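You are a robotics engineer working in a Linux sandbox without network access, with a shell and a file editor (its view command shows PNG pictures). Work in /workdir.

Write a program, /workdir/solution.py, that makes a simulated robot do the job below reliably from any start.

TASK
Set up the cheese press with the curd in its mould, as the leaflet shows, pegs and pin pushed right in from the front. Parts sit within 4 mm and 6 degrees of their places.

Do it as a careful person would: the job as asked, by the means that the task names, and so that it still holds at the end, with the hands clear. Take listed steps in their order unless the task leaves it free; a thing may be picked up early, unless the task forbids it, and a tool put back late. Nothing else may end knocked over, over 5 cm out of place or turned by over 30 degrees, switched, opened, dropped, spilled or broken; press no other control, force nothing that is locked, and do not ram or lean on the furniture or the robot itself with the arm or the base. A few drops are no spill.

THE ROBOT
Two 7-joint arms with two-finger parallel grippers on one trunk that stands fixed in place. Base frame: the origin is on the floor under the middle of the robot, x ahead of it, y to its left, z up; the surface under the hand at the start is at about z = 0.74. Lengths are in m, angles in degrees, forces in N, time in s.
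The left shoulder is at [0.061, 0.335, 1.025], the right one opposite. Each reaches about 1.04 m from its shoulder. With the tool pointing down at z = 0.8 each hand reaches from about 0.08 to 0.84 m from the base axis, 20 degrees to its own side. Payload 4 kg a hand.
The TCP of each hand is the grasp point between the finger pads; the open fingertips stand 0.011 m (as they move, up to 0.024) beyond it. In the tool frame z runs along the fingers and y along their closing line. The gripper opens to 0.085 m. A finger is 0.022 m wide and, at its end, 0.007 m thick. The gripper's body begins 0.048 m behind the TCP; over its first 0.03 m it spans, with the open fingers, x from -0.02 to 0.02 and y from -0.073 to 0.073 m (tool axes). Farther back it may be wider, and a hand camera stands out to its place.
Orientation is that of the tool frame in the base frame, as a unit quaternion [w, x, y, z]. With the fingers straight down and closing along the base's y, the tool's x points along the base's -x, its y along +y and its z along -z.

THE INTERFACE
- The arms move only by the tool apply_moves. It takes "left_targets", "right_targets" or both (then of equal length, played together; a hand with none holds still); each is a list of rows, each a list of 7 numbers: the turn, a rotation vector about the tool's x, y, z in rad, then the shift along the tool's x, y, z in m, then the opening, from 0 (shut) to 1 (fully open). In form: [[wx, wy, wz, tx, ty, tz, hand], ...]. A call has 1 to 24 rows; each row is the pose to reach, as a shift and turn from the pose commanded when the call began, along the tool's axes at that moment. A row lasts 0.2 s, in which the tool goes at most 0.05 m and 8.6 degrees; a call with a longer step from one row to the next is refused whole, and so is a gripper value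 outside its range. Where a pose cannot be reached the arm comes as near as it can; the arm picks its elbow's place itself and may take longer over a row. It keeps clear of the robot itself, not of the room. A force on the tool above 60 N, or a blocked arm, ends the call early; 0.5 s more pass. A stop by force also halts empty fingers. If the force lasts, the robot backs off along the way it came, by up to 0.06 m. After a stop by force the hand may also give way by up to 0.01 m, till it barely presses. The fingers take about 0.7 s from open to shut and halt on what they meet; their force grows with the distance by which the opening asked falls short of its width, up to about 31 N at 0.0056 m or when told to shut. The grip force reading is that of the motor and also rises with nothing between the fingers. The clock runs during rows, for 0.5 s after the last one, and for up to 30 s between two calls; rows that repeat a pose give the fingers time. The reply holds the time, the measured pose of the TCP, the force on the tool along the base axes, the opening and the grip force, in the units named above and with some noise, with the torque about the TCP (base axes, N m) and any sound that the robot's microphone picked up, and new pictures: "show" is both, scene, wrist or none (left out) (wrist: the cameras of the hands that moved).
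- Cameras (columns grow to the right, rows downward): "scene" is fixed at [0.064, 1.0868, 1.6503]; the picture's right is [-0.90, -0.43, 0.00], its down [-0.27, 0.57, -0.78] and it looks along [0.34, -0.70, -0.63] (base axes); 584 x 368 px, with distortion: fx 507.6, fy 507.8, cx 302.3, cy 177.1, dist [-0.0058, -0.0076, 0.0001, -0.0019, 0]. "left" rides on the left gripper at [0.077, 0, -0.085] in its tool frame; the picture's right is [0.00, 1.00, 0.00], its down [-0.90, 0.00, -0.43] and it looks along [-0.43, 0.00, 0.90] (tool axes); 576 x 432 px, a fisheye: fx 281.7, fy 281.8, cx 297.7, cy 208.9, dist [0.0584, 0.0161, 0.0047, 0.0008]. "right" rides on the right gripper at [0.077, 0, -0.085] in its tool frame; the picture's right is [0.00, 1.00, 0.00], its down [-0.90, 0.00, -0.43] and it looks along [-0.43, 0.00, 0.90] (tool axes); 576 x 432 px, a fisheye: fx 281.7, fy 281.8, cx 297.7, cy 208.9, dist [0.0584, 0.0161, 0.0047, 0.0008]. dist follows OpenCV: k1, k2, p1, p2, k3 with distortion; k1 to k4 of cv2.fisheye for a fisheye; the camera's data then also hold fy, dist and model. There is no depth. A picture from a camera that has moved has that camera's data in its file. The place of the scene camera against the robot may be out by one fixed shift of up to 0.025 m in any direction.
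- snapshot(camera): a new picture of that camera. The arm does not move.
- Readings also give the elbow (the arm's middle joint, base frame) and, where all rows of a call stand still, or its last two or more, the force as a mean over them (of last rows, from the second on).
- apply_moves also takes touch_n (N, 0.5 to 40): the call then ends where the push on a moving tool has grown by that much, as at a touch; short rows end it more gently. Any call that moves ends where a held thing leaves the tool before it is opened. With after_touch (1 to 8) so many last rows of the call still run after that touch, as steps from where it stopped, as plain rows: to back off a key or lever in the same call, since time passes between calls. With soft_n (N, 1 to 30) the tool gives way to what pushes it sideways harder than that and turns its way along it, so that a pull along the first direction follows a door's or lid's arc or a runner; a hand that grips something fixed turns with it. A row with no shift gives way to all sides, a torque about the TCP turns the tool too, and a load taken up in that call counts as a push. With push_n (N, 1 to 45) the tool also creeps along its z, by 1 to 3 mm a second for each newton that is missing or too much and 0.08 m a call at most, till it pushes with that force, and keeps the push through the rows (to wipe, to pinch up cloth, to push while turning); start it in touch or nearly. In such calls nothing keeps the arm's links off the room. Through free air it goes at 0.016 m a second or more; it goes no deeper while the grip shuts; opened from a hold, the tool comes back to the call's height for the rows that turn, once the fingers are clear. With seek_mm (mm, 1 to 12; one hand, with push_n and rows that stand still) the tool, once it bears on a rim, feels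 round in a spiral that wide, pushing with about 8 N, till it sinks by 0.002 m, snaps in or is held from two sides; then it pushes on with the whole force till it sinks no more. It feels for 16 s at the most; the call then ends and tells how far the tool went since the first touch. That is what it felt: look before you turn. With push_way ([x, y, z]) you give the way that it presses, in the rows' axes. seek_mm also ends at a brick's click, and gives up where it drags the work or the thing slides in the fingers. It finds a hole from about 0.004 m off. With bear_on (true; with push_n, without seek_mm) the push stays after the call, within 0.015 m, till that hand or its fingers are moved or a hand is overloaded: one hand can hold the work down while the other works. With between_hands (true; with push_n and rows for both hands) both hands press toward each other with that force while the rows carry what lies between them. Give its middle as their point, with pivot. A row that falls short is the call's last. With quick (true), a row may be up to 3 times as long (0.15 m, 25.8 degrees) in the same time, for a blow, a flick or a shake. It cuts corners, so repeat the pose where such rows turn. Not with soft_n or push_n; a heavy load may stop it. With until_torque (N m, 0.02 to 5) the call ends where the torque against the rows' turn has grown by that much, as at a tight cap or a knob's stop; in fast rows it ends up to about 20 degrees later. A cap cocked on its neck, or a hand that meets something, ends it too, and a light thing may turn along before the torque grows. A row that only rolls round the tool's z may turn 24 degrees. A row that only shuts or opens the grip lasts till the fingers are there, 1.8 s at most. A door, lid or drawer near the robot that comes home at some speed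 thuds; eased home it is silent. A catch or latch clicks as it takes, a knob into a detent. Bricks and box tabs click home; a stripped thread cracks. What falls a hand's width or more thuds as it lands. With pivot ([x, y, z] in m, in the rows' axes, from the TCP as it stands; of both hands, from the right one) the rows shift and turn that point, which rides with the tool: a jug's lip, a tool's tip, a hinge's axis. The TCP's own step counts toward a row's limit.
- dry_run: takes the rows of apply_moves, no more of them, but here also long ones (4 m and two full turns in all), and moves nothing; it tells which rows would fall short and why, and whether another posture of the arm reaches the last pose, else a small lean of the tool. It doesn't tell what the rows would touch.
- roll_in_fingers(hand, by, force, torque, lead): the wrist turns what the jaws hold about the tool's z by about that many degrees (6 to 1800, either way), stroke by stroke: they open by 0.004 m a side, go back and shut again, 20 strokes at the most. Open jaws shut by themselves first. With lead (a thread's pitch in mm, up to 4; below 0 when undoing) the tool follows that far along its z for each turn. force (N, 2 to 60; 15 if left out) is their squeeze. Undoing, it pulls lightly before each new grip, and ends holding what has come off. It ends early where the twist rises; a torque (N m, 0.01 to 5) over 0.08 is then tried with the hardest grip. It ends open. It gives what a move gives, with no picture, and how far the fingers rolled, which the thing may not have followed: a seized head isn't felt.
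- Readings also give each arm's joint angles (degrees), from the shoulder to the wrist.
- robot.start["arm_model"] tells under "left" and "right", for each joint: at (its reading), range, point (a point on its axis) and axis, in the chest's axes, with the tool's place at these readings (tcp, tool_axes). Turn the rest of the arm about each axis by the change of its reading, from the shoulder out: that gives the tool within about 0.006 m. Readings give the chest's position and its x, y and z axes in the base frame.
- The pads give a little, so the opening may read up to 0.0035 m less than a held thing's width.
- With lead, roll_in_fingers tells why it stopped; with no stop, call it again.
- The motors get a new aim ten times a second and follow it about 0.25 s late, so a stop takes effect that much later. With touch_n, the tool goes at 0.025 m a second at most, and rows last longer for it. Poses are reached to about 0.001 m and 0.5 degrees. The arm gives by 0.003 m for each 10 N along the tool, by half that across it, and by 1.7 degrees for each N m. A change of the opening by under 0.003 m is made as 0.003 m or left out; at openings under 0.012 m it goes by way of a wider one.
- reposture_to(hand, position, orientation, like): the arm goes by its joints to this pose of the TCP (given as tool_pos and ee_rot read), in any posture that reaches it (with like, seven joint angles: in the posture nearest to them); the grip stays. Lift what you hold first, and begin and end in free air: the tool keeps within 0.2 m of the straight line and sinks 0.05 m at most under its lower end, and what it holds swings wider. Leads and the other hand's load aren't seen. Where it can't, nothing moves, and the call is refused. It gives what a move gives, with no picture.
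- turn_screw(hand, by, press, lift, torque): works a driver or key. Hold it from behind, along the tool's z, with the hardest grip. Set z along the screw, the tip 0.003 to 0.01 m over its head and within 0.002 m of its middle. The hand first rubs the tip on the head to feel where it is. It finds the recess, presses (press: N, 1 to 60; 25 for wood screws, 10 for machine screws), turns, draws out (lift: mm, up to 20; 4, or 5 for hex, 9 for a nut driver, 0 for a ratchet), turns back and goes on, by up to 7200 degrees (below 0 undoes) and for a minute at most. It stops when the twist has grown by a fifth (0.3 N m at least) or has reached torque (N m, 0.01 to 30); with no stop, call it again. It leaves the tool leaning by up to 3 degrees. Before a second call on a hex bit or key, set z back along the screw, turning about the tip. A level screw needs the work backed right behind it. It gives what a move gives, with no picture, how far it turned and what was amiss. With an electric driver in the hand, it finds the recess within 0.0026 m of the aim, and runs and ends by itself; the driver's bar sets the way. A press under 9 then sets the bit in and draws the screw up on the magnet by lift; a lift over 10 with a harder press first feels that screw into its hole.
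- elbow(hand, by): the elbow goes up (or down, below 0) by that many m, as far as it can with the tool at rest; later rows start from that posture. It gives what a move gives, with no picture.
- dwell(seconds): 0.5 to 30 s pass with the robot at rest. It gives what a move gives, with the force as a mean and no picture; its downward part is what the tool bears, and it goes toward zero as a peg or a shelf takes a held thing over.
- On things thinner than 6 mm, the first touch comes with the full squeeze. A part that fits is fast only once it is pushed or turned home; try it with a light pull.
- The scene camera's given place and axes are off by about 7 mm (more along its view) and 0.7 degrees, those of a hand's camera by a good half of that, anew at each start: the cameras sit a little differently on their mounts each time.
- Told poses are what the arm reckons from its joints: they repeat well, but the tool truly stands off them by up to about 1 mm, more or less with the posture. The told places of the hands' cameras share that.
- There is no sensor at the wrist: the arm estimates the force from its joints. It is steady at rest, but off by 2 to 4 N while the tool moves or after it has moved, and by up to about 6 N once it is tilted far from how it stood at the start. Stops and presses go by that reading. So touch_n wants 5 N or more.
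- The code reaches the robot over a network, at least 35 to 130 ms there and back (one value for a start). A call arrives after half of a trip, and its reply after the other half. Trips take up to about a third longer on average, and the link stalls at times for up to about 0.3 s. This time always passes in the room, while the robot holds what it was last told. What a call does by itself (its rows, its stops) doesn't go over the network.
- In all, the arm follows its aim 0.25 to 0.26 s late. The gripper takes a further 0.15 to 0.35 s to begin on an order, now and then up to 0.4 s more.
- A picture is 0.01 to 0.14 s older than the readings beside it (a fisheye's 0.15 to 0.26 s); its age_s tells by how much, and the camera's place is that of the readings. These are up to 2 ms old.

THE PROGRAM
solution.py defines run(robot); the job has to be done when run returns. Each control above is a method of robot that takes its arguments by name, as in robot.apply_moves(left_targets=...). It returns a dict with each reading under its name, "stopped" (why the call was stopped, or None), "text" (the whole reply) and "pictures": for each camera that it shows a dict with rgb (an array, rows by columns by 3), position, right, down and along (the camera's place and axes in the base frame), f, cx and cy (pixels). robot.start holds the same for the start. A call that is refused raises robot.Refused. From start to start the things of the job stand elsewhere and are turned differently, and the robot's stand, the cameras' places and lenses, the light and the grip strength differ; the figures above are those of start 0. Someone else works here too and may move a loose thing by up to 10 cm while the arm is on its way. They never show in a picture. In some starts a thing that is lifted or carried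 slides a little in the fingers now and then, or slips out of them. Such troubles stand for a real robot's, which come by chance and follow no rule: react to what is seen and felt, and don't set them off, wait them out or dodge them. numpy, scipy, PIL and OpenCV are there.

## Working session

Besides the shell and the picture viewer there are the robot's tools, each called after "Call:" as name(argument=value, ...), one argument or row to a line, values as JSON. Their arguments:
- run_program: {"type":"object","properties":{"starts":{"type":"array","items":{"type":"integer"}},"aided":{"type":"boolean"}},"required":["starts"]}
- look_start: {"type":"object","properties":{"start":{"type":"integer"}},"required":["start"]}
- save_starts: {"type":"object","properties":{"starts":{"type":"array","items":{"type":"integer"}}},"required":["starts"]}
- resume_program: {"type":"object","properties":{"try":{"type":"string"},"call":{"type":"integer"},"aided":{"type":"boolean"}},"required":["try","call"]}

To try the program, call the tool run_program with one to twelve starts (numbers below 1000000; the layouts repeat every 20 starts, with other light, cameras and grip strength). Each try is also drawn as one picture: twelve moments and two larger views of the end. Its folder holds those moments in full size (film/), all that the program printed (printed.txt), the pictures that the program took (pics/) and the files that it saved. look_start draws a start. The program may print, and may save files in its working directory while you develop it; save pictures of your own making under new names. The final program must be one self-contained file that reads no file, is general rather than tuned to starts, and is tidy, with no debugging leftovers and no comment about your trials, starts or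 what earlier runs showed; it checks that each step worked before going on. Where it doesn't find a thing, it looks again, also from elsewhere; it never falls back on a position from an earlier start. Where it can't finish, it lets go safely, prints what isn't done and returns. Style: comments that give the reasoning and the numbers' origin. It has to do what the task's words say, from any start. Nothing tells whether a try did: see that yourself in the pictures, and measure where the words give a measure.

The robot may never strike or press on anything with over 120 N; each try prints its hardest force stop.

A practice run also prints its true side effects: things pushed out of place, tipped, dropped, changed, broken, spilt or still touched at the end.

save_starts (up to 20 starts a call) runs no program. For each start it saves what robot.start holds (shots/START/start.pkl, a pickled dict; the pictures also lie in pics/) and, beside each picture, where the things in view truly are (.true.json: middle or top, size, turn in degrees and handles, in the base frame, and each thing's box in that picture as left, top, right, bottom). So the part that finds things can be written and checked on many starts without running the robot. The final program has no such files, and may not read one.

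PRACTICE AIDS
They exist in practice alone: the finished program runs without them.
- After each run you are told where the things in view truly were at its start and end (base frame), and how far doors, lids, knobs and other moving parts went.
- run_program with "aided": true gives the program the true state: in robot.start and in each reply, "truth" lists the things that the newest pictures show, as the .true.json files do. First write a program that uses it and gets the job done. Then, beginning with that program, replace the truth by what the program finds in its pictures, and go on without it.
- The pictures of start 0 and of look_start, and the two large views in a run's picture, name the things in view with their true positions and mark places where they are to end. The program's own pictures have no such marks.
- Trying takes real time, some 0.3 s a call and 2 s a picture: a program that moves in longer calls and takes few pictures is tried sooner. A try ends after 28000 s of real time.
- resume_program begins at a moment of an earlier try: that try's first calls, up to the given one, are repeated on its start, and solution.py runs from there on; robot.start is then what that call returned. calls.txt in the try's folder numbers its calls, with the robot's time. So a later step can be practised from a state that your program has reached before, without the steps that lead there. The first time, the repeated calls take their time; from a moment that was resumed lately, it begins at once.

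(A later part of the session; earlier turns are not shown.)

```bash
cd /workdir && wc -l src/*.py && cat src/a_geom.py src/b_parts.py
```

```text
  267 src/a_geom.py
  246 src/b_parts.py
  254 src/c_sight.py
   96 src/d_find.py
  142 src/e_arm.py
  188 src/f_bench.py
  166 src/g_plan.py
  332 src/h_skill.py
    9 src/i_run.py
 1700 total
import itertools
from contextlib import suppress
from functools import cached_property, lru_cache

import cv2
import numpy as np
from scipy.spatial import cKDTree
from scipy.spatial.transform import Rotation

MM = 0.001
HANDS = ("left", "right")
UP = np.array([0.0, 0.0, 1.0])
TABLE_Z = 0.74


# ---------------------------------------------------------------- poses (4 x 4 matrices)

def shift(x=0.0, y=0.0, z=0.0):
    T = np.eye(4)
    T[:3, 3] = x, y, z
    return T


def at(x=0.0, y=0.0, z=0.0):
    """A shift in mm."""
    return shift(x * MM, y * MM, z * MM)


def moved(T, vector):
    return shift(*vector) @ T


def spin(vector):
    T = np.eye(4)
    T[:3, :3] = cv2.Rodrigues(np.array(vector, float))[0]
    return T


def turn(axis, degrees):
    return spin(np.radians(degrees) * np.eye(3)["xyz".index(axis)])


def inv(T):
    out = np.eye(4)
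    out[:3, :3] = T[:3, :3].T
    out[:3, 3] = -T[:3, :3].T @ T[:3, 3]
    return out


def carry(T, points):
    return np.asarray(points, float) @ T[:3, :3].T + T[:3, 3]


def twist(T):
    """Shift and rotation vector of a pose, as six numbers."""
    return np.r_[T[:3, 3], Rotation.from_matrix(T[:3, :3]).as_rotvec()]


def untwist(six):
    return shift(*six[:3]) @ spin(six[3:])


def gap(A, B):
    """Distance (m) and angle (degrees) between two poses."""
    six = twist(inv(A) @ B)
    return length(six[:3]), np.degrees(length(six[3:]))


def heading(vector):
    return np.degrees(np.arctan2(vector[1], vector[0]))


def dot(a, b):
    return np.einsum("...i,...i", a, b)


def length(v):
    return np.sqrt(dot(v, v))


def angle_between(a, b):
    return np.degrees(np.arccos(np.clip(dot(unit(a), unit(b)), -1, 1)))


def unit(v):
    return v / np.maximum(length(v), 1e-12)[..., None]


def within(points, low, high):
    return np.logical_and.reduce([(points[..., k] > low[k]) & (points[..., k] < high[k]) for k in range(len(low))])


# ---------------------------------------------------------------- solids, given in mm

class Box:
    """A block with edges rounded by `bevel`; `T` turns it out of the part's axes."""

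    def __init__(self, x, y, z, foot=True, bevel=0.0, T=np.eye(4)):
        self.lo, self.hi = np.sort(np.array([x, y, z], float), axis=1).T * MM
        self.foot, self.bevel, self.T, self.back = foot, bevel * MM, T, inv(T)
        self.corners = carry(T, list(itertools.product(*zip(self.lo, self.hi))))

    @cached_property
    def edges(self):
        """Edge samples, their tangents, and the normals of the two faces that meet there."""
        found, axes = [], np.eye(3)
        for along in range(3):
            a, b = (along + 1) % 3, (along + 2) % 3
            for s, t in itertools.product((-1, 1), repeat=2):
                middle = (self.lo + self.hi + (s * axes[a] + t * axes[b]) * (self.hi - self.lo)) / 2
                half = axes[along] * (self.hi - self.lo) / 2
                # Where wood stands on wood, the crease shows only as a soft shadow.
                if self.foot or middle[2] > self.lo[2] + 0.1 * MM:
                    points, tangents = segment(middle - half, middle + half)
                    found.append((points, tangents, 0 * points + s * axes[a], 0 * points + t * axes[b]))
        return [np.vstack(column) for column in zip(*found)]

    def outline(self, eye):
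        points, tangents, one, two = self.edges
        # A rounded edge shows where the line of sight grazes it, or else at its middle.
        a, b = [((carry(self.back, eye) - points) * normal).sum(axis=1, keepdims=True) for normal in (one, two)]
        outward = unit(np.where(a * b < 0, abs(b) * one + abs(a) * two, one + two))
        return carry(self.T, points + self.bevel * (outward - one - two)), tangents @ self.T[:3, :3].T

    def skin(self, spacing):
        ticks = [np.linspace(a, b, int((b - a) / spacing) + 2) for a, b in zip(self.lo, self.hi)]
        points = np.stack(np.meshgrid(*ticks), axis=-1).reshape(-1, 3)
        return carry(self.T, points[((points == self.lo) | (points == self.hi)).any(axis=1)])

    def hit(self, eye, rays):
        """The share of each ray after which it enters the solid; inf where it misses."""
        eye, rays = carry(self.back, eye), self.back[:3, :3] @ rays.T + 1e-12
        inset = 0.3 * self.bevel                       # keeps the corners inside the rounding
        a, b = (self.lo + inset - eye)[:, None] / rays, (self.hi - inset - eye)[:, None] / rays
        near, far = np.minimum(a, b).max(axis=0), np.maximum(a, b).min(axis=0)
        return np.where((near < far) & (far > 0), near, np.inf)

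    def distance(self, points):
        points = carry(self.back, points)
        return length(np.maximum(np.maximum(self.lo - points, points - self.hi), 0))


class Lathe:
    """A turned solid. A profile point is (radius, height), plus 0 if no edge shows there."""

    def __init__(self, profile, at=(0, 0, 0), axis="z", squash=1.0):
        aligned = {"x": turn("y", 90), "y": turn("x", -90), "z": np.eye(4)}[axis]
        self.T = shift(*np.array(at) * MM) @ aligned @ np.diag([1, squash, 1, 1])
        self.back = np.linalg.inv(self.T)
        self.profile = np.array([p[:2] for p in profile], float) * MM
        self.rims = [circle(p[0] * MM, p[1] * MM) for p in profile if p[0] > 0 and len(p) == 2]
        self.corners = carry(self.T, np.vstack([circle(r, z, 16)[0] for r, z in self.profile]))

    def outline(self, eye):
        eye = carry(self.back, eye)
        found = list(self.rims)
        for (r0, z0), (r1, z1) in zip(self.profile, self.profile[1:]):
            if z1 - z0 > 2.5 * MM:                     # an outer wall: add its two grazing lines
                cosine = (r0 + (r1 - r0) / (z1 - z0) * (eye[2] - z0)) / max(np.hypot(*eye[:2]), 1e-9)
                for side in (-1, 1) if abs(cosine) < 1 else ():
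                    a = np.arctan2(eye[1], eye[0]) + side * np.arccos(cosine)
                    out = np.array([np.cos(a), np.sin(a), 0])
                    found.append(segment(out * r0 + UP * z0, out * r1 + UP * z1))
        points, tangents = joined(found)
        return carry(self.T, points), tangents @ self.T[:3, :3].T

    def skin(self, spacing):
        rings = [circle(r, z, int(2 * np.pi * r / spacing) + 1)[0]
                 for a, b in zip(self.profile, self.profile[1:])
                 for r, z in np.linspace(a, b, int(length(b - a) / spacing) + 2)]
        return carry(self.T, np.vstack(rings))

    def hit(self, eye, rays):
        o, d = carry(self.back, eye), rays @ self.back[:3, :3].T
        best = np.full(len(d), np.inf)
        with np.errstate(all="ignore"):
            for (r0, z0), (r1, z1) in zip(self.profile, self.profile[1:]):
                if abs(z1 - z0) < 1e-6:
                    t = (z0 - o[2]) / d[:, 2]
                    r = np.hypot(o[0] + t * d[:, 0], o[1] + t * d[:, 1])
                    best = np.where((t > 0) & (t < best) & ((r - r0) * (r - r1) < 0), t, best)
                    continue
                slope = (r1 - r0) / (z1 - z0)
                r = r0 + slope * (o[2] - z0)
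                a = d[:, 0] ** 2 + d[:, 1] ** 2 - (slope * d[:, 2]) ** 2
                b = o[0] * d[:, 0] + o[1] * d[:, 1] - r * slope * d[:, 2]
                root = np.sqrt(b * b - a * (o[0] ** 2 + o[1] ** 2 - r * r))
                for t in ((-b - root) / a, (-b + root) / a):
                    z = o[2] + t * d[:, 2]
                    best = np.where((t > 0) & (t < best) & ((z - z0) * (z - z1) < 0), t, best)
        return best

    def distance(self, points):
        q = carry(self.back, points)
        q = np.c_[np.hypot(q[:, 0], q[:, 1]), q[:, 2]][:, None]
        a, b = self.profile[:-1], self.profile[1:]
        share = np.clip(((q - a) * (b - a)).sum(-1) / np.maximum(((b - a) ** 2).sum(-1), 1e-12), 0, 1)
        nearest = length(q - a - share[..., None] * (b - a)).min(axis=1)
        with np.errstate(all="ignore"):
            r = a[:, 0] + (q[..., 1] - a[:, 1]) * (b - a)[:, 0] / (b - a)[:, 1]
        crossings = (((a[:, 1] > q[..., 1]) != (b[:, 1] > q[..., 1])) & (r > q[..., 0])).sum(axis=1)
        return np.where(crossings % 2, 0, nearest)


def joined(edges):
    """Several runs of edge samples (points, tangents) as one."""
    return tuple(np.vstack([np.zeros((0, 3))] + [edge[k] for edge in edges]) for k in (0, 1))


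def segment(a, b):
    """Edge samples: about one per 2 mm on short edges, sparser on long ones, none in the corners."""
    n = int(min(length(b - a) / (2 * MM), 2.5 * np.sqrt(length(b - a) / MM)))
    share = (np.arange(n)[:, None] + 1) / (n + 1)
    return a + share * (b - a), np.tile(unit(b - a), (n, 1))


def circle(radius, z, n=None):
    a = np.linspace(0, 2 * np.pi, n or int(np.clip(radius / MM * 2.5, 16, 72)), endpoint=False)
    return (np.c_[radius * np.cos(a), radius * np.sin(a), z + 0 * a],
            np.c_[-np.sin(a), np.cos(a), 0 * a])


def round_hole(radius, at, axis="z"):
    """The rim of a hole, as an edge drawn on a solid's face."""
    return Lathe([(radius, 0)], at, axis).outline(np.zeros(3))


def square_hole(half, at):
    corners = (np.array([(1, 1, 0), (-1, 1, 0), (-1, -1, 0), (1, -1, 0)]) * half + at) * MM
    return joined([segment(corners[k - 1], corners[k]) for k in range(4)])


class Shape:
    """Solids, plus edges that are only drawn on their faces."""

    def __init__(self, solids, marks=()):
        self.solids, self.marks = solids, list(marks)
        self.corners = np.vstack([s.corners for s in solids])
        self.lo, self.hi = self.corners.min(axis=0), self.corners.max(axis=0)
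        self.middle = (self.lo + self.hi) / 2
        self.radius = length(self.corners - self.middle).max() + MM

    @cached_property
    def skin(self):
        return np.vstack([s.skin(max(4 * MM, self.radius / 45)) for s in self.solids])

    def outline(self, eye):
        return joined([s.outline(eye) for s in self.solids] + self.marks)

    def hit(self, eye, rays):
        near = length(self.middle - eye) ** 2 - (unit(rays) @ (self.middle - eye)) ** 2 < self.radius ** 2
        share = np.full(len(rays), np.inf)
        if near.any():
            rays = rays[near]
            share[near] = np.min([s.hit(eye, rays) for s in self.solids], axis=0)
        return share

    def hides(self, eye, points):
        rays = points - eye
        return self.hit(eye, rays) < 1 - 0.6 * MM / length(rays)

    def distances(self, points, limit):
        """The distance of each point from the shape, up to `limit`."""
        near, result = within(points, self.lo - limit, self.hi + limit), np.full(len(points), limit)
        if near.any():
            result[near] = np.min([s.distance(points[near]) for s in self.solids], axis=0).clip(0, limit)
        return result


# ---------------------------------------------------------------- the hand

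DOWN = turn("y", 180)                          # fingers straight down, camera toward the robot
MOUNT = shift(0.077, 0, -0.085) @ turn("y", -25.5) @ turn("z", 90)    # the camera in the tool frame
OPEN = 85.0                                    # mm
PAD = 11.0                                     # half a finger's width, mm


def tip_reach(width):
    """How far the fingertips stand beyond the TCP (mm): they swing on links of 57.5 mm."""
    return 10.8 + np.sqrt(57.5 ** 2 - (37 - (OPEN - width) / 2) ** 2) - 44


def link(start, end, half_width, half_thickness):
    """A bar of the finger linkage between two points (y, z) of the tool frame."""
    dy, dz = np.subtract(end, start)
    T = shift(0, *np.array(start) * MM) @ turn("x", np.degrees(np.arctan2(dz, dy)))
    return Box((-half_width, half_width), (-3, np.hypot(dy, dz) + 3), (-half_thickness, half_thickness), T=T)


@lru_cache(maxsize=None)
def hand_shapes(width, grown=0.0):
    """The fingertips and the rest of the hand at an opening (mm), as measured in pictures of
    one hand taken by the other. A `grown` hand is the one that its own camera sees."""
    y, tip, g = width / 2, tip_reach(width), grown
    knuckle = np.interp(width, (0, OPEN), (55, 62)), np.interp(width, (0, OPEN), (-62, -88))
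    tips, rest = [], [Box((-19 - g, 19 + g), (-20, 20), (-100, -47 + g)),         # palm
                      Box((-19, 19), (-40, 40), (-100, -65))]
    if not grown:
        rest += [Lathe([(0, -360), (52, -360), (52, -260), (39, -150), (38, -97), (0, -97)]),    # wrist
                 Box((-55, -30), (-19, 19), (-121, -80)),                         # cable housing
                 Box((35, 81), (-47, 47), (-160, -134)),                          # the arm's sensor head
                 Box((38, 99), (-16, 16), (-122, -80))]                           # camera and bracket
    for s in (-1, 1):
        tips += [Box((-PAD - g, PAD + g), (s * (y - g / 2), s * (y + 7 + g)), (tip - 38, tip + g)),
                 Box((-8 - g, 8 + g), (s * (y + 6), s * (y + 11.5 + g)), (tip - 38, tip - 7 + g))]
        rest += [Box((-14 - g, 14 + g), (s * (y + 2 - g), s * (y + 32 + g)), (tip - 52, tip - 37 + g)),
                 link((s * (y + 25), tip - 46), (s * knuckle[0], knuckle[1]), 14 + g, 7 + g),
                 link((s * knuckle[0], knuckle[1]), (s * 30, -84), 14, 7),
                 link((s * (y + 8), tip - 45), (s * 13, -76), 19.5 + g, 6.5 + g)]
    return Shape(tips), Shape(rest)


# The open finger pads: a target for the camera that is fixed in the tool frame.
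PADS = Shape([Box((-10.9, 10.9), (s * 42.57, s * 49.15), (-26.3, 10.9)) for s in (-1, 1)])


class Grasp:
    """The hand's pose in a part's frame (or in `base`), closing along its y.

    The point (x, z) lies on the pads' middle line, `depth` from their tips (all in mm). With
    `lean` the wrist moves toward -x; the camera is on the -x side, or with `flip` on the +x side."""

    def __init__(self, width, x, z, lean=0, flip=False, depth=0, base=np.eye(4), cost=0.0):
        self.T = base @ at(x, 0, z) @ turn("y", -lean) @ turn("z", 180 * flip) @ DOWN @ at(z=depth - tip_reach(width))
        self.width, self.cost = width, cost


def top_grasp(width, x, z, lean=0, flip=False, base=np.eye(4), cost=0.0):
    """A grasp from above, with the fingertips' lowest corners at the height z."""
    return Grasp(width, x, z + PAD * abs(np.sin(np.radians(lean))), lean, flip, 0, base, cost + abs(lean) / 25)


def round_grasps(width, z):
    """Across an upright round part. A leaning pad is moved on, so that its low corner stays near the part."""
    return [top_grasp(width, 5 if lean else 0, z, lean, flip)
            for lean, flip in ((0, False), (18, False), (18, True), (35, True))]


def slanted_grasps(width, z, depth, leans=(45, 135), x=0):
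    """Grasps that serve both while a part stands and while it lies, to turn it from one to the other."""
    return [Grasp(width, x, z, lean, flip, depth, cost=2.5) for lean in leans for flip in (False, True)]


# ---------------------------------------------------------------- the press and its parts
# All sizes are in mm and were measured by fitting these shapes to close-up pictures.
# In the frame's axes x runs to the right (seen from the front), y to the back and z up
# from the table, with the origin under the middle of the base.

MID_X, MID_Y = -55.05, 32.65                   # the middle of the platform
POSTS = MID_X - 75, MID_X + 75                 # the tall post and the short one
BASE_Z, PLATFORM_Z, SHOULDER_Z, PEG_Z, PIN_Z = 18.8, 52.6, 159.5, 179.7, 221.9
SPIKE_X = 270.0                                # from the lever's pivot to the spike for the weights


def frame_shape():
    solids = [Box((-164.8, 164.8), (-97.35, 97.35), (0, BASE_Z), True, 1.6),
              Box((MID_X - 57.7, MID_X + 57.7), (MID_Y - 58, MID_Y + 58), (BASE_Z, PLATFORM_Z), False, 0.5),
              Lathe([(28.75, BASE_Z, 0), (28.75, 24.7), (23.4, 24.7), (23.4, BASE_Z, 0)], (MID_X, -59.1, 0))]
    marks, cleat = [], ((PLATFORM_Z, 58.1), False, 0.75)
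    for s, x, top, holes in ((-1, POSTS[0], 236, (PEG_Z, PIN_Z)), (1, POSTS[1], 208.7, (PEG_Z,))):
        # A post, its tenon, and the flat of the tenon's chamfered top.
        for half_x, half_y, z, bevel in ((13.15, 17, (BASE_Z, SHOULDER_Z), 2.4), (7, 7, (SHOULDER_Z, top - 4.4), 0.3),
                                         (4.1, 4.1, (top - 0.5, top), 0)):
            solids.append(Box((x - half_x, x + half_x), (MID_Y - half_y, MID_Y + half_y), z, False, bevel))
        solids.append(Box((MID_X + s * 50.35, MID_X + s * 57.2), (MID_Y - 30.15, MID_Y + 30.15), *cleat))
        for t in (-1, 1):
            solids.append(Box((MID_X + s * 20.5, MID_X + s * 44.55), (MID_Y + t * 50.35, MID_Y + t * 57.2), *cleat))
            marks += [round_hole(3.4, (x, MID_Y + t * 7, z), "y") for z in holes]
    return Shape(solids, marks)


def pot_shape(foot, rim, bore, height, floor, floor_z):
    return Shape([Lathe([(0, 0), (foot, 0), (rim, height), (bore, height), (floor, floor_z), (0, floor_z)])])


def pan_shape():
    out, inner, wall = 48.8, 45.9, (3.2, 16)
    solids = [Box((-out, out), (-out, out), (0, 3.2)), Box((-out, out), (inner, out), wall, False)]
    for s in (-1, 1):
        solids += [Box((s * inner, s * out), (-out, out), wall, False),
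                   Box((s * 6.8, s * out), (-out, -inner), wall, False),
                   Box((s * 6.8, s * 8.7), (-77.4, -out), (0, 8.8))]            # the spout's cheeks
        solids += [Lathe([(3, 3.2), (1.5, 9, 0), (0, 9)], (s * 29.2, t * 29.2, 0)) for t in (-1, 1)]
    return Shape(solids)


def curd_shape(width=53.2):
    """The curd is soft: the fingers flatten all of it to their opening."""
    return Shape([Lathe([(0, 0), (24, 0, 0), (26.6, 4.5), (26.6, 28, 0), (25.7, 32), (0, 33.5)], squash=width / 53.2)])


def peg_shape(head, half, bevel, radius, length):
    """Along x, with the origin where the shaft leaves the head."""
    return Shape([Box((-head, 0), (-half, half), (-half, half), True, bevel),
                  Lathe([(radius, 0, 0), (radius, length - 3, 0), (1.3, length), (0, length)], axis="x")])


def lever_shape():
    """Along x, with the origin under the pivot."""
    solids = [Box((15.5, 292), (-7.5, 7.5), (0, 19)),
              Lathe([(0, 19), (14.9, 19), (14.9, 22.3), (3.1, 22.3, 0), (3.1, 60, 0), (1.5, 63.5), (0, 63.5)],
                    (SPIKE_X, 0, 0))]
    solids += [Box((-13, 41), (s * 7.5, s * 13.6), (0, 19)) for s in (-1, 1)]
    return Shape(solids, [round_hole(3.45, (0, y, 9.7), "y") for y in (-13.6, -7.5, 7.5, 13.6)])


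def weight_shape(radius, height):
    return Shape([Lathe([(4.1, 0, 0), (radius, 0), (radius, height), (4.1, height), (4.1, 0, 0)])])


class Kind:
    """What is known of a part beforehand.

    `seat` is its pose in the frame of the part it goes `on`; it gets there along `way` (in its
    own axes) from `travel` mm off. `alike` lists the turns that leave it the same, `rests` the ways
    in which it can lie on the table, the usual one first. At its seat the fingertips have to stay
    `rim` mm behind its origin. It is pushed up to `push` mm past its seat, to be sure that it is home.
    A part that fits tightly has a `backing`: a face of the press, so many mm on, to squeeze it against."""

    def __init__(self, name, shape, colour, on=None, seat=None, travel=0, grasps=(), alike=np.eye(4)[None],
                 rests=(np.eye(4),), way=(0, 0, -1), rim=1.5, push=1.0, backing=0, yaws=(0, 360)):
        self.name, self.shape, self.colour, self.on, self.seat = name, shape, colour, on, seat
        self.travel, self.grasps, self.alike, self.way = travel, grasps, alike, np.array(way, float)
        self.rests = [shift(z=-carry(T, shape.corners)[:, 2].min()) @ T for T in rests]
        self.rim, self.push, self.backing, self.yaws = rim, push, backing, yaws
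        self.round = alike is ROUND

    def stands(self, T):
        """Whether a round part has its axis upright, so that its yaw means nothing."""
        return self.round and abs(T[2, 2]) > 0.99


def tipped(*angles):
    return [turn("y", a) for a in angles]


# Colours are ranges of lightness, redness, yellowness and contrast: see View.tints.
ANY, NEUTRAL = (-9, 9), (-0.05, 0.08)
WOOD = (-0.8, 0.6), (0.11, 0.28), (0.16, 0.4), ANY
BRASS = ANY, (0.06, 0.4), (0.38, 9), ANY
YELLOW = ANY, (0.08, 0.4), (0.6, 9), ANY
CREAM = (-0.35, 9), (-0.02, 0.115), (0.14, 0.4), ANY
TAN = ANY, (0, 0.22), (0.14, 0.7), ANY         # cream in the liner's yellow light
BROWN = (-1.3, -0.22), (0.08, 0.4), (0.02, 0.24), ANY
BLUE = ANY, (-9, 0), (-9, -0.11), ANY
RED = ANY, (0.45, 9), ANY, ANY
GREEN = ANY, (-9, -0.08), (0.07, 9), ANY
BLACK = (-9, -0.45), NEUTRAL, NEUTRAL, ANY
WHITE = (0.1, 9), NEUTRAL, (-0.03, 0.11), (0.04, 9)    # unlike the wall, it has detail
STEEL = ANY, NEUTRAL, NEUTRAL, (0.06, 9)       # as grey as the table: only its edges show

ROUND = np.array([turn("z", a) for a in range(0, 360, 15)])
SQUARE = np.array([turn("x", a) for a in range(0, 360, 90)])
BOTH_WAYS = (False, True)

# The pads stay 2.5 mm behind the head's face, so that the head, not a finger, meets the wood.
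PEG_GRASPS = [top_grasp(14, -2.5 - PAD * np.cos(np.radians(lean)), -5, lean, flip, cost=cost)
              for lean, flip, cost in ((0, False, 0.9), (15, False, 0), (30, False, 0),
                                       (30, True, 0.8), (45, True, 0.8), (60, True, 0.8))]
PEG_GRASPS += slanted_grasps(14, 3, 0, [-45], x=-10)
PEG_SHAPE = peg_shape(19.7, 6.92, 1.4, 2.93, 35.8)

# A part that has been dropped may lie on its side, tipped by 90 degrees less its taper, or upside down.
FRAME = Kind("frame", frame_shape(), WOOD)
CUP = Kind("whey cup", pot_shape(21.8, 25.7, 22.7, 31, 19.5, 3.9), BLUE, "frame", at(MID_X, -59.1, 19.8), 14,
           round_grasps(51.5, 11) + slanted_grasps(50, 17, 8), ROUND, tipped(0, 82.8, 180), rim=6.5)
# Too wide for the jaws, the pan is taken by its back wall, between the two cleats there.
PAN = Kind("drip pan", pan_shape(), STEEL, "frame", at(MID_X, MID_Y, 53.4), 13,
           [top_grasp(3, 0, 5, lean, flip, at(y=47.4)) for lean in (0, -18, 18) for flip in BOTH_WAYS])
MOULD = Kind("mould", pot_shape(34.7, 37.7, 34.2, 50, 31.4, 5), WHITE, "drip pan", at(z=4), 20,
             round_grasps(75.5, 30) + slanted_grasps(74, 25, 8), ROUND, tipped(0, 86.6, 180), rim=14)
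# The fingers fit neither between liner and mould nor between curd and liner: they stop above the
# rim, and the part sinks the rest of the way.
LINER = Kind("liner", pot_shape(30.2, 33.9, 30.7, 58, 28.4, 3.5), YELLOW, "mould", at(z=4.3), 53,
             round_grasps(68, 44) + slanted_grasps(66, 29, 8), ROUND, tipped(0, 86.4, 180), rim=47.7)
CURD = Kind("curd", curd_shape(), CREAM, "liner", at(z=4), 64,
            round_grasps(53, 9) + slanted_grasps(53, 19, 10, [45]), ROUND, tipped(0, 90), rim=57)
FOLLOWER = Kind("follower", Shape([Lathe([(0, 0), (27.85, 0), (27.85, 6.5), (13.2, 6.5, 0), (13.2, 33.1),
                                          (11.1, 33.1), (8.65, 28.7), (0, 28.7)])]), RED, "liner", at(z=38.2), 28,
                round_grasps(26, 16) + slanted_grasps(26, 24, 3, [60]) + slanted_grasps(55.5, 3, 8, [150]),
                ROUND, tipped(0, 118.8, 180), rim=12, push=0.5)
BAR = Kind("guide bar", Shape([Box((-96.7, 96.7), (-16.95, 16.95), (-8, 8))],
                              [hole for z in (-8, 8) for hole in (round_hole(8.65, (0, 0, z)),
                                                                  square_hole(7.6, (-75, 0, z)),
                                                                  square_hole(7.6, (75, 0, z)))]), WOOD,
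           "frame", at(MID_X, MID_Y, SHOULDER_Z + 8), 84,
           [top_grasp(34, 0, -5.5, lean) for lean in (0, -18, 18, -35)],
           np.array([turn("z", a) @ turn("x", b) for a in (0, 180) for b in (0, 180)]), rim=-20)
# A peg is home when its head meets the guide bar's front. It begins to bind 22 mm before that.
PEGS = [Kind(name, PEG_SHAPE, BROWN, "frame", at(x, MID_Y - 17.2, PEG_Z) @ turn("z", 90), 34,
             PEG_GRASPS, SQUARE, tipped(0, -90), way=(1, 0, 0), rim=-15, push=-19, backing=34.2)
        for name, x in zip(("left peg", "right peg"), POSTS)]
# It stands on its head. Taken by the shaft it is laid down, and then taken up by the head.
PLUNGER = Kind("plunger", Shape([Lathe([(0, 0), (6.6, 0), (8, 2.3, 0), (8, 69.4, 0), (14.95, 69.4), (14.95, 82),
                                        (0, 82)])]), WOOD, "guide bar", at(z=-38), 53,
               slanted_grasps(16, 45, 4, (125, 135, 145)) + slanted_grasps(30, 76, 7, (35, 45, 55)),
               ROUND, tipped(180, 84.2))
LEVER = Kind("lever", lever_shape(), WOOD, "frame", at(POSTS[0], MID_Y, PIN_Z - 9.7), 30,
             [top_grasp(15, 110, 3, lean, flip, cost=1.5 * flip) for lean in (0, -18, 18, -35) for flip in BOTH_WAYS],
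             rim=-20, push=0)
PIN = Kind("pivot pin", peg_shape(20.1, 6.8, 1.0, 2.35, 38.5), BRASS, "frame",
           at(POSTS[0], MID_Y - 13.9, PIN_Z) @ turn("z", 90), 46, PEG_GRASPS, SQUARE, tipped(0, -90),
           way=(1, 0, 0), rim=-15, push=-24, backing=27.5)
# The weights are let go just above their seats, since a push there would tip the press.
LARGE = Kind("large weight", weight_shape(23.6, 15.5), BLACK, "lever", at(SPIKE_X, 0, 22.3), 48,
             round_grasps(47.5, 2.5), ROUND, push=-1)
SMALL = Kind("small weight", weight_shape(16.6, 13.5), BRASS, "lever", at(SPIKE_X, 0, 38.3), 32,
             round_grasps(33.5, 2.5), ROUND, push=-1)
STEPS = [CUP, PAN, MOULD, LINER, CURD, FOLLOWER, BAR, *PEGS, PLUNGER, LEVER, PIN, LARGE, SMALL]

# Things that are only in the way. The leaflet, an A3 sheet, faces the robot and leans back by 27 degrees.
SAUCER = Kind("saucer", Shape([Lathe([(0, 0), (30, 0, 0), (42.7, 8.5), (30, 4, 0), (0, 4)])]), GREEN, alike=ROUND)
LEAFLET = Kind("leaflet", Shape([Box((-210, 210), (0, 2), (0, 297), T=turn("x", -27))]), WHITE, yaws=(-130, -45))
```

```bash
cd /workdir && cat src/g_plan.py src/i_run.py
```

```text
# ---------------------------------------------------------------- choosing hand and grasp
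# Costs have no unit: 1 stands for a little strain, lean or crowding; inf means that it can't be done.

class Place:
    """Where a part is to go: its seat on another body or, with `on` None, a pose on the table."""

    def __init__(self, kind, on, T):
        self.kind, self.on, self.T = kind, on, T
        if on:
            self.own_way, self.travel, self.rim, self.push = kind.way, kind.travel * MM, kind.rim * MM, kind.push * MM
        else:
            heights = carry(T, kind.shape.corners)[:, 2]
            self.own_way, self.travel, self.push = -T[2, :3], np.ptp(heights) + 10 * MM, MM
            self.rim = TABLE_Z + MM - T[2, 3]
        self.standoff = self.travel + 12 * MM          # leaves room for a part that has slid in the fingers

    @property
    def world(self):
        return self.on.world @ self.T if self.on else self.T

    @property
    def way(self):
        return self.world[:3, :3] @ self.own_way

    def tool(self, held, back):
        """The tool pose at which a held part is `back` short of its place."""
        return moved(self.world @ inv(held.T), -self.way * back)

    def drop(self, in_part, width):
        """How far short of its place a part has to be let go, if the hand is at `in_part` on it."""
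        return np.maximum(self.rim - lowest_tip(in_part, width, -self.own_way), 0)


def lowest_tip(T, width, up=UP):
    """For tool poses: the height of the fingertips' lowest corner along `up`."""
    x, y, z, tcp = np.moveaxis(up @ T[..., :3, :], -1, 0)
    return tcp + (tip_reach(width) * z - PAD * abs(x) - width / 2 * abs(y)) * MM


def approach_opening(width):
    return min(width + 16, OPEN)


def release_opening(width):
    return min(width + 9, OPEN)


def hover_height(body, T):
    """How far above a grasp the fingertips clear the part, with a good view of it."""
    skin = carry(body.world, body.shape.skin)
    top = skin[length(skin[:, :2] - T[:2, 3]) < 0.07, 2].max()
    return max(top - lowest_tip(T, OPEN) + 25 * MM, 45 * MM)


def easiest(arm, room, poses, back, opening, extra, limit):
    """The cost and the index of the easiest of several tool poses, if that is under `limit`.
    The hand comes from above to the pose shifted by `back`, then goes straight in."""
    strain = np.maximum(arm.strain(poses), arm.strain(shift(*back) @ poses))
    turning = angle_between(poses[:, :3, 0], arm.aim[:3, 0])
    usable = (strain < 1) & (angle_between(poses[:, :3, 2], -UP) < 65)
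    costs = np.where(usable, extra + 3 * strain ** 2 + turning / 500 + 6 * abs(poses[:, 2, 1]), np.inf)
    path = ([back * s for s in np.linspace(0, 1, int(length(back) / 0.018) + 2)]
            + [back + UP * h for h in (0.025, 0.05, 0.08, 0.12)])
    best = np.inf, None
    for k in np.argsort(costs):
        crowding = 0
        for offset in path:
            if costs[k] + crowding >= limit:
                break
            space = room.round_hand(moved(poses[k], offset), opening)
            crowding = max(crowding, 2.5 * ((ROOMY - space) / (ROOMY - TIGHT)) ** 2 if space >= TIGHT else np.inf)
        if costs[k] + crowding < limit:
            best = limit, _ = costs[k] + crowding, k
    return best


def easiest_pick(arm, room, body, grasp, limit=np.inf):
    """The cost of a grasp, and which of the part's `alike` turns it is best made at."""
    poses = body.world @ body.kind.alike @ grasp.T
    lowest = lowest_tip(poses, grasp.width)
    back = UP * hover_height(body, poses[poses[:, 2, 2].argmin()])
    return easiest(arm, room, poses, back, approach_opening(grasp.width),
                   np.where(lowest > TABLE_Z + 0.8 * MM, 0, np.inf), limit)


def easiest_put(arm, room, place, in_part, width, limit=np.inf):
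    """The same for putting a part that is held at `in_part`. A fall costs too."""
    in_part = place.kind.alike @ in_part
    drops = place.drop(in_part, width)
    poses = place.world @ in_part
    poses[:, :3, 3] -= np.outer(drops, place.way)
    needless = np.maximum(drops - max(place.rim - 9 * MM, 0), 0)
    back = -place.way * (place.standoff - drops[poses[:, 2, 2].argmin()])
    return easiest(arm, room, poses, back, release_opening(width),
                   np.where(needless < 15 * MM, needless / (4 * MM), np.inf), limit)


def clamp(kind, width, lean, flip, aside):
    """The tool pose, in the frame of a peg's seat, with one pad on the backing and the other `width`
    in front of it. `aside` moves the pads down and sideways, off the peg's axis."""
    base = at(kind.backing - width / 2) @ turn("z", 90)
    x, _, z = carry(turn("y", -lean), (-np.sign(lean) * aside, 0, 0))
    return Grasp(width, x, z, lean, flip, 9, base).T


def cheapest(options, extra, limit=np.inf):
    """The option (cost, ...) that costs least with extra(..., limit) added; `options` are sorted."""
    best = (np.inf,) + (None,) * (len(options[0]) - 1 if options else 1)
    for cost, *rest in options:
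        if cost >= limit:
            break
        total = cost + extra(*rest, limit - cost)
        if total < limit:
            best, limit = (total, *rest), total
    return best


def table_places(body, room):
    """Ways to lay a part down clear of everything else, with a cost for not being upright."""
    kind = body.kind
    here = [] if body.parent else [carry(body.T, kind.shape.middle)[:2]]
    for spot, rest in itertools.product(here + room.spots, kind.rests):
        centred = moved(rest, carry(rest, kind.shape.middle) * (-1, -1, 0))
        for yaw in [0] if kind.stands(rest) else range(0, 360, 30):
            T = shift(*spot, TABLE_Z) @ turn("z", yaw) @ centred
            if (within(carry(T, kind.shape.corners), (0.27, -0.56), (0.74, 0.56)).all()
                    and room.gap(kind.shape, T, table=False) > 12 * MM):
                yield angle_between(rest[:3, 2], UP) / 30, Place(kind, None, T)


RELAY = 3.0            # the cost of laying a part down on the way, to take it anew


def next_move(body, seat, room, arms, final_arms):
    """The arm, the grasp and the place for a part's next move: to its seat if one of `final_arms`
    can do that well, else to a place on the table from where it can."""
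    def rated(arms, cost):
        options = [(grasp.cost / 2 + cost(arm, grasp)[0], arm, grasp) for arm in arms for grasp in body.kind.grasps]
        return sorted((o for o in options if o[0] < np.inf), key=lambda o: o[0])

    picks = rated(arms, lambda arm, grasp: easiest_pick(arm, room, body, grasp))
    puts = rated(final_arms, lambda arm, grasp: easiest_put(arm, room, seat, grasp.T, grasp.width))
    if not picks or not puts:
        raise NoWay(f"no hand can get at the {body.kind.name}" + ("'s place" if picks else ""))
    put_costs = {(arm, grasp): cost for cost, arm, grasp in puts}
    best = *cheapest(picks, lambda arm, grasp, _: put_costs.get((arm, grasp), np.inf)), seat
    least = picks[0][0] + RELAY + puts[0][0]
    for tipping, place in table_places(body, room) if best[0] > least + 0.5 else ():
        laid, spare = Body(body.shape, place.T, None, body.kind), best[0] - RELAY
        onward = cheapest(puts, lambda arm, grasp, limit: easiest_pick(arm, room, laid, grasp, limit)[0],
                          spare - picks[0][0])[0]
        # A part that lies upside down needs two relays; the first one only has to bring it nearer to upright.
        if tipping < angle_between(body.world[:3, 2], UP) / 30 - 1:
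            onward = min(onward, 30 + tipping)
        cost, arm, grasp = cheapest(
            picks, lambda arm, grasp, limit: easiest_put(arm, room, place, grasp.T, grasp.width, limit)[0],
            spare - onward if onward < np.inf else 0)
        if arm:
            best = cost + RELAY + onward, arm, grasp, place
        if best[0] < least + 0.5:
            break
    if best[1] is None:
        raise NoWay(f"no hand can take the {body.kind.name} to its place")
    return best[1:]


def run(robot):
    fitter = Fitter(robot)
    fitter.survey()
    for kind in STEPS:
        fitter.fit_part(kind)
    for arm in fitter.arms:
        fitter.park(arm)
```

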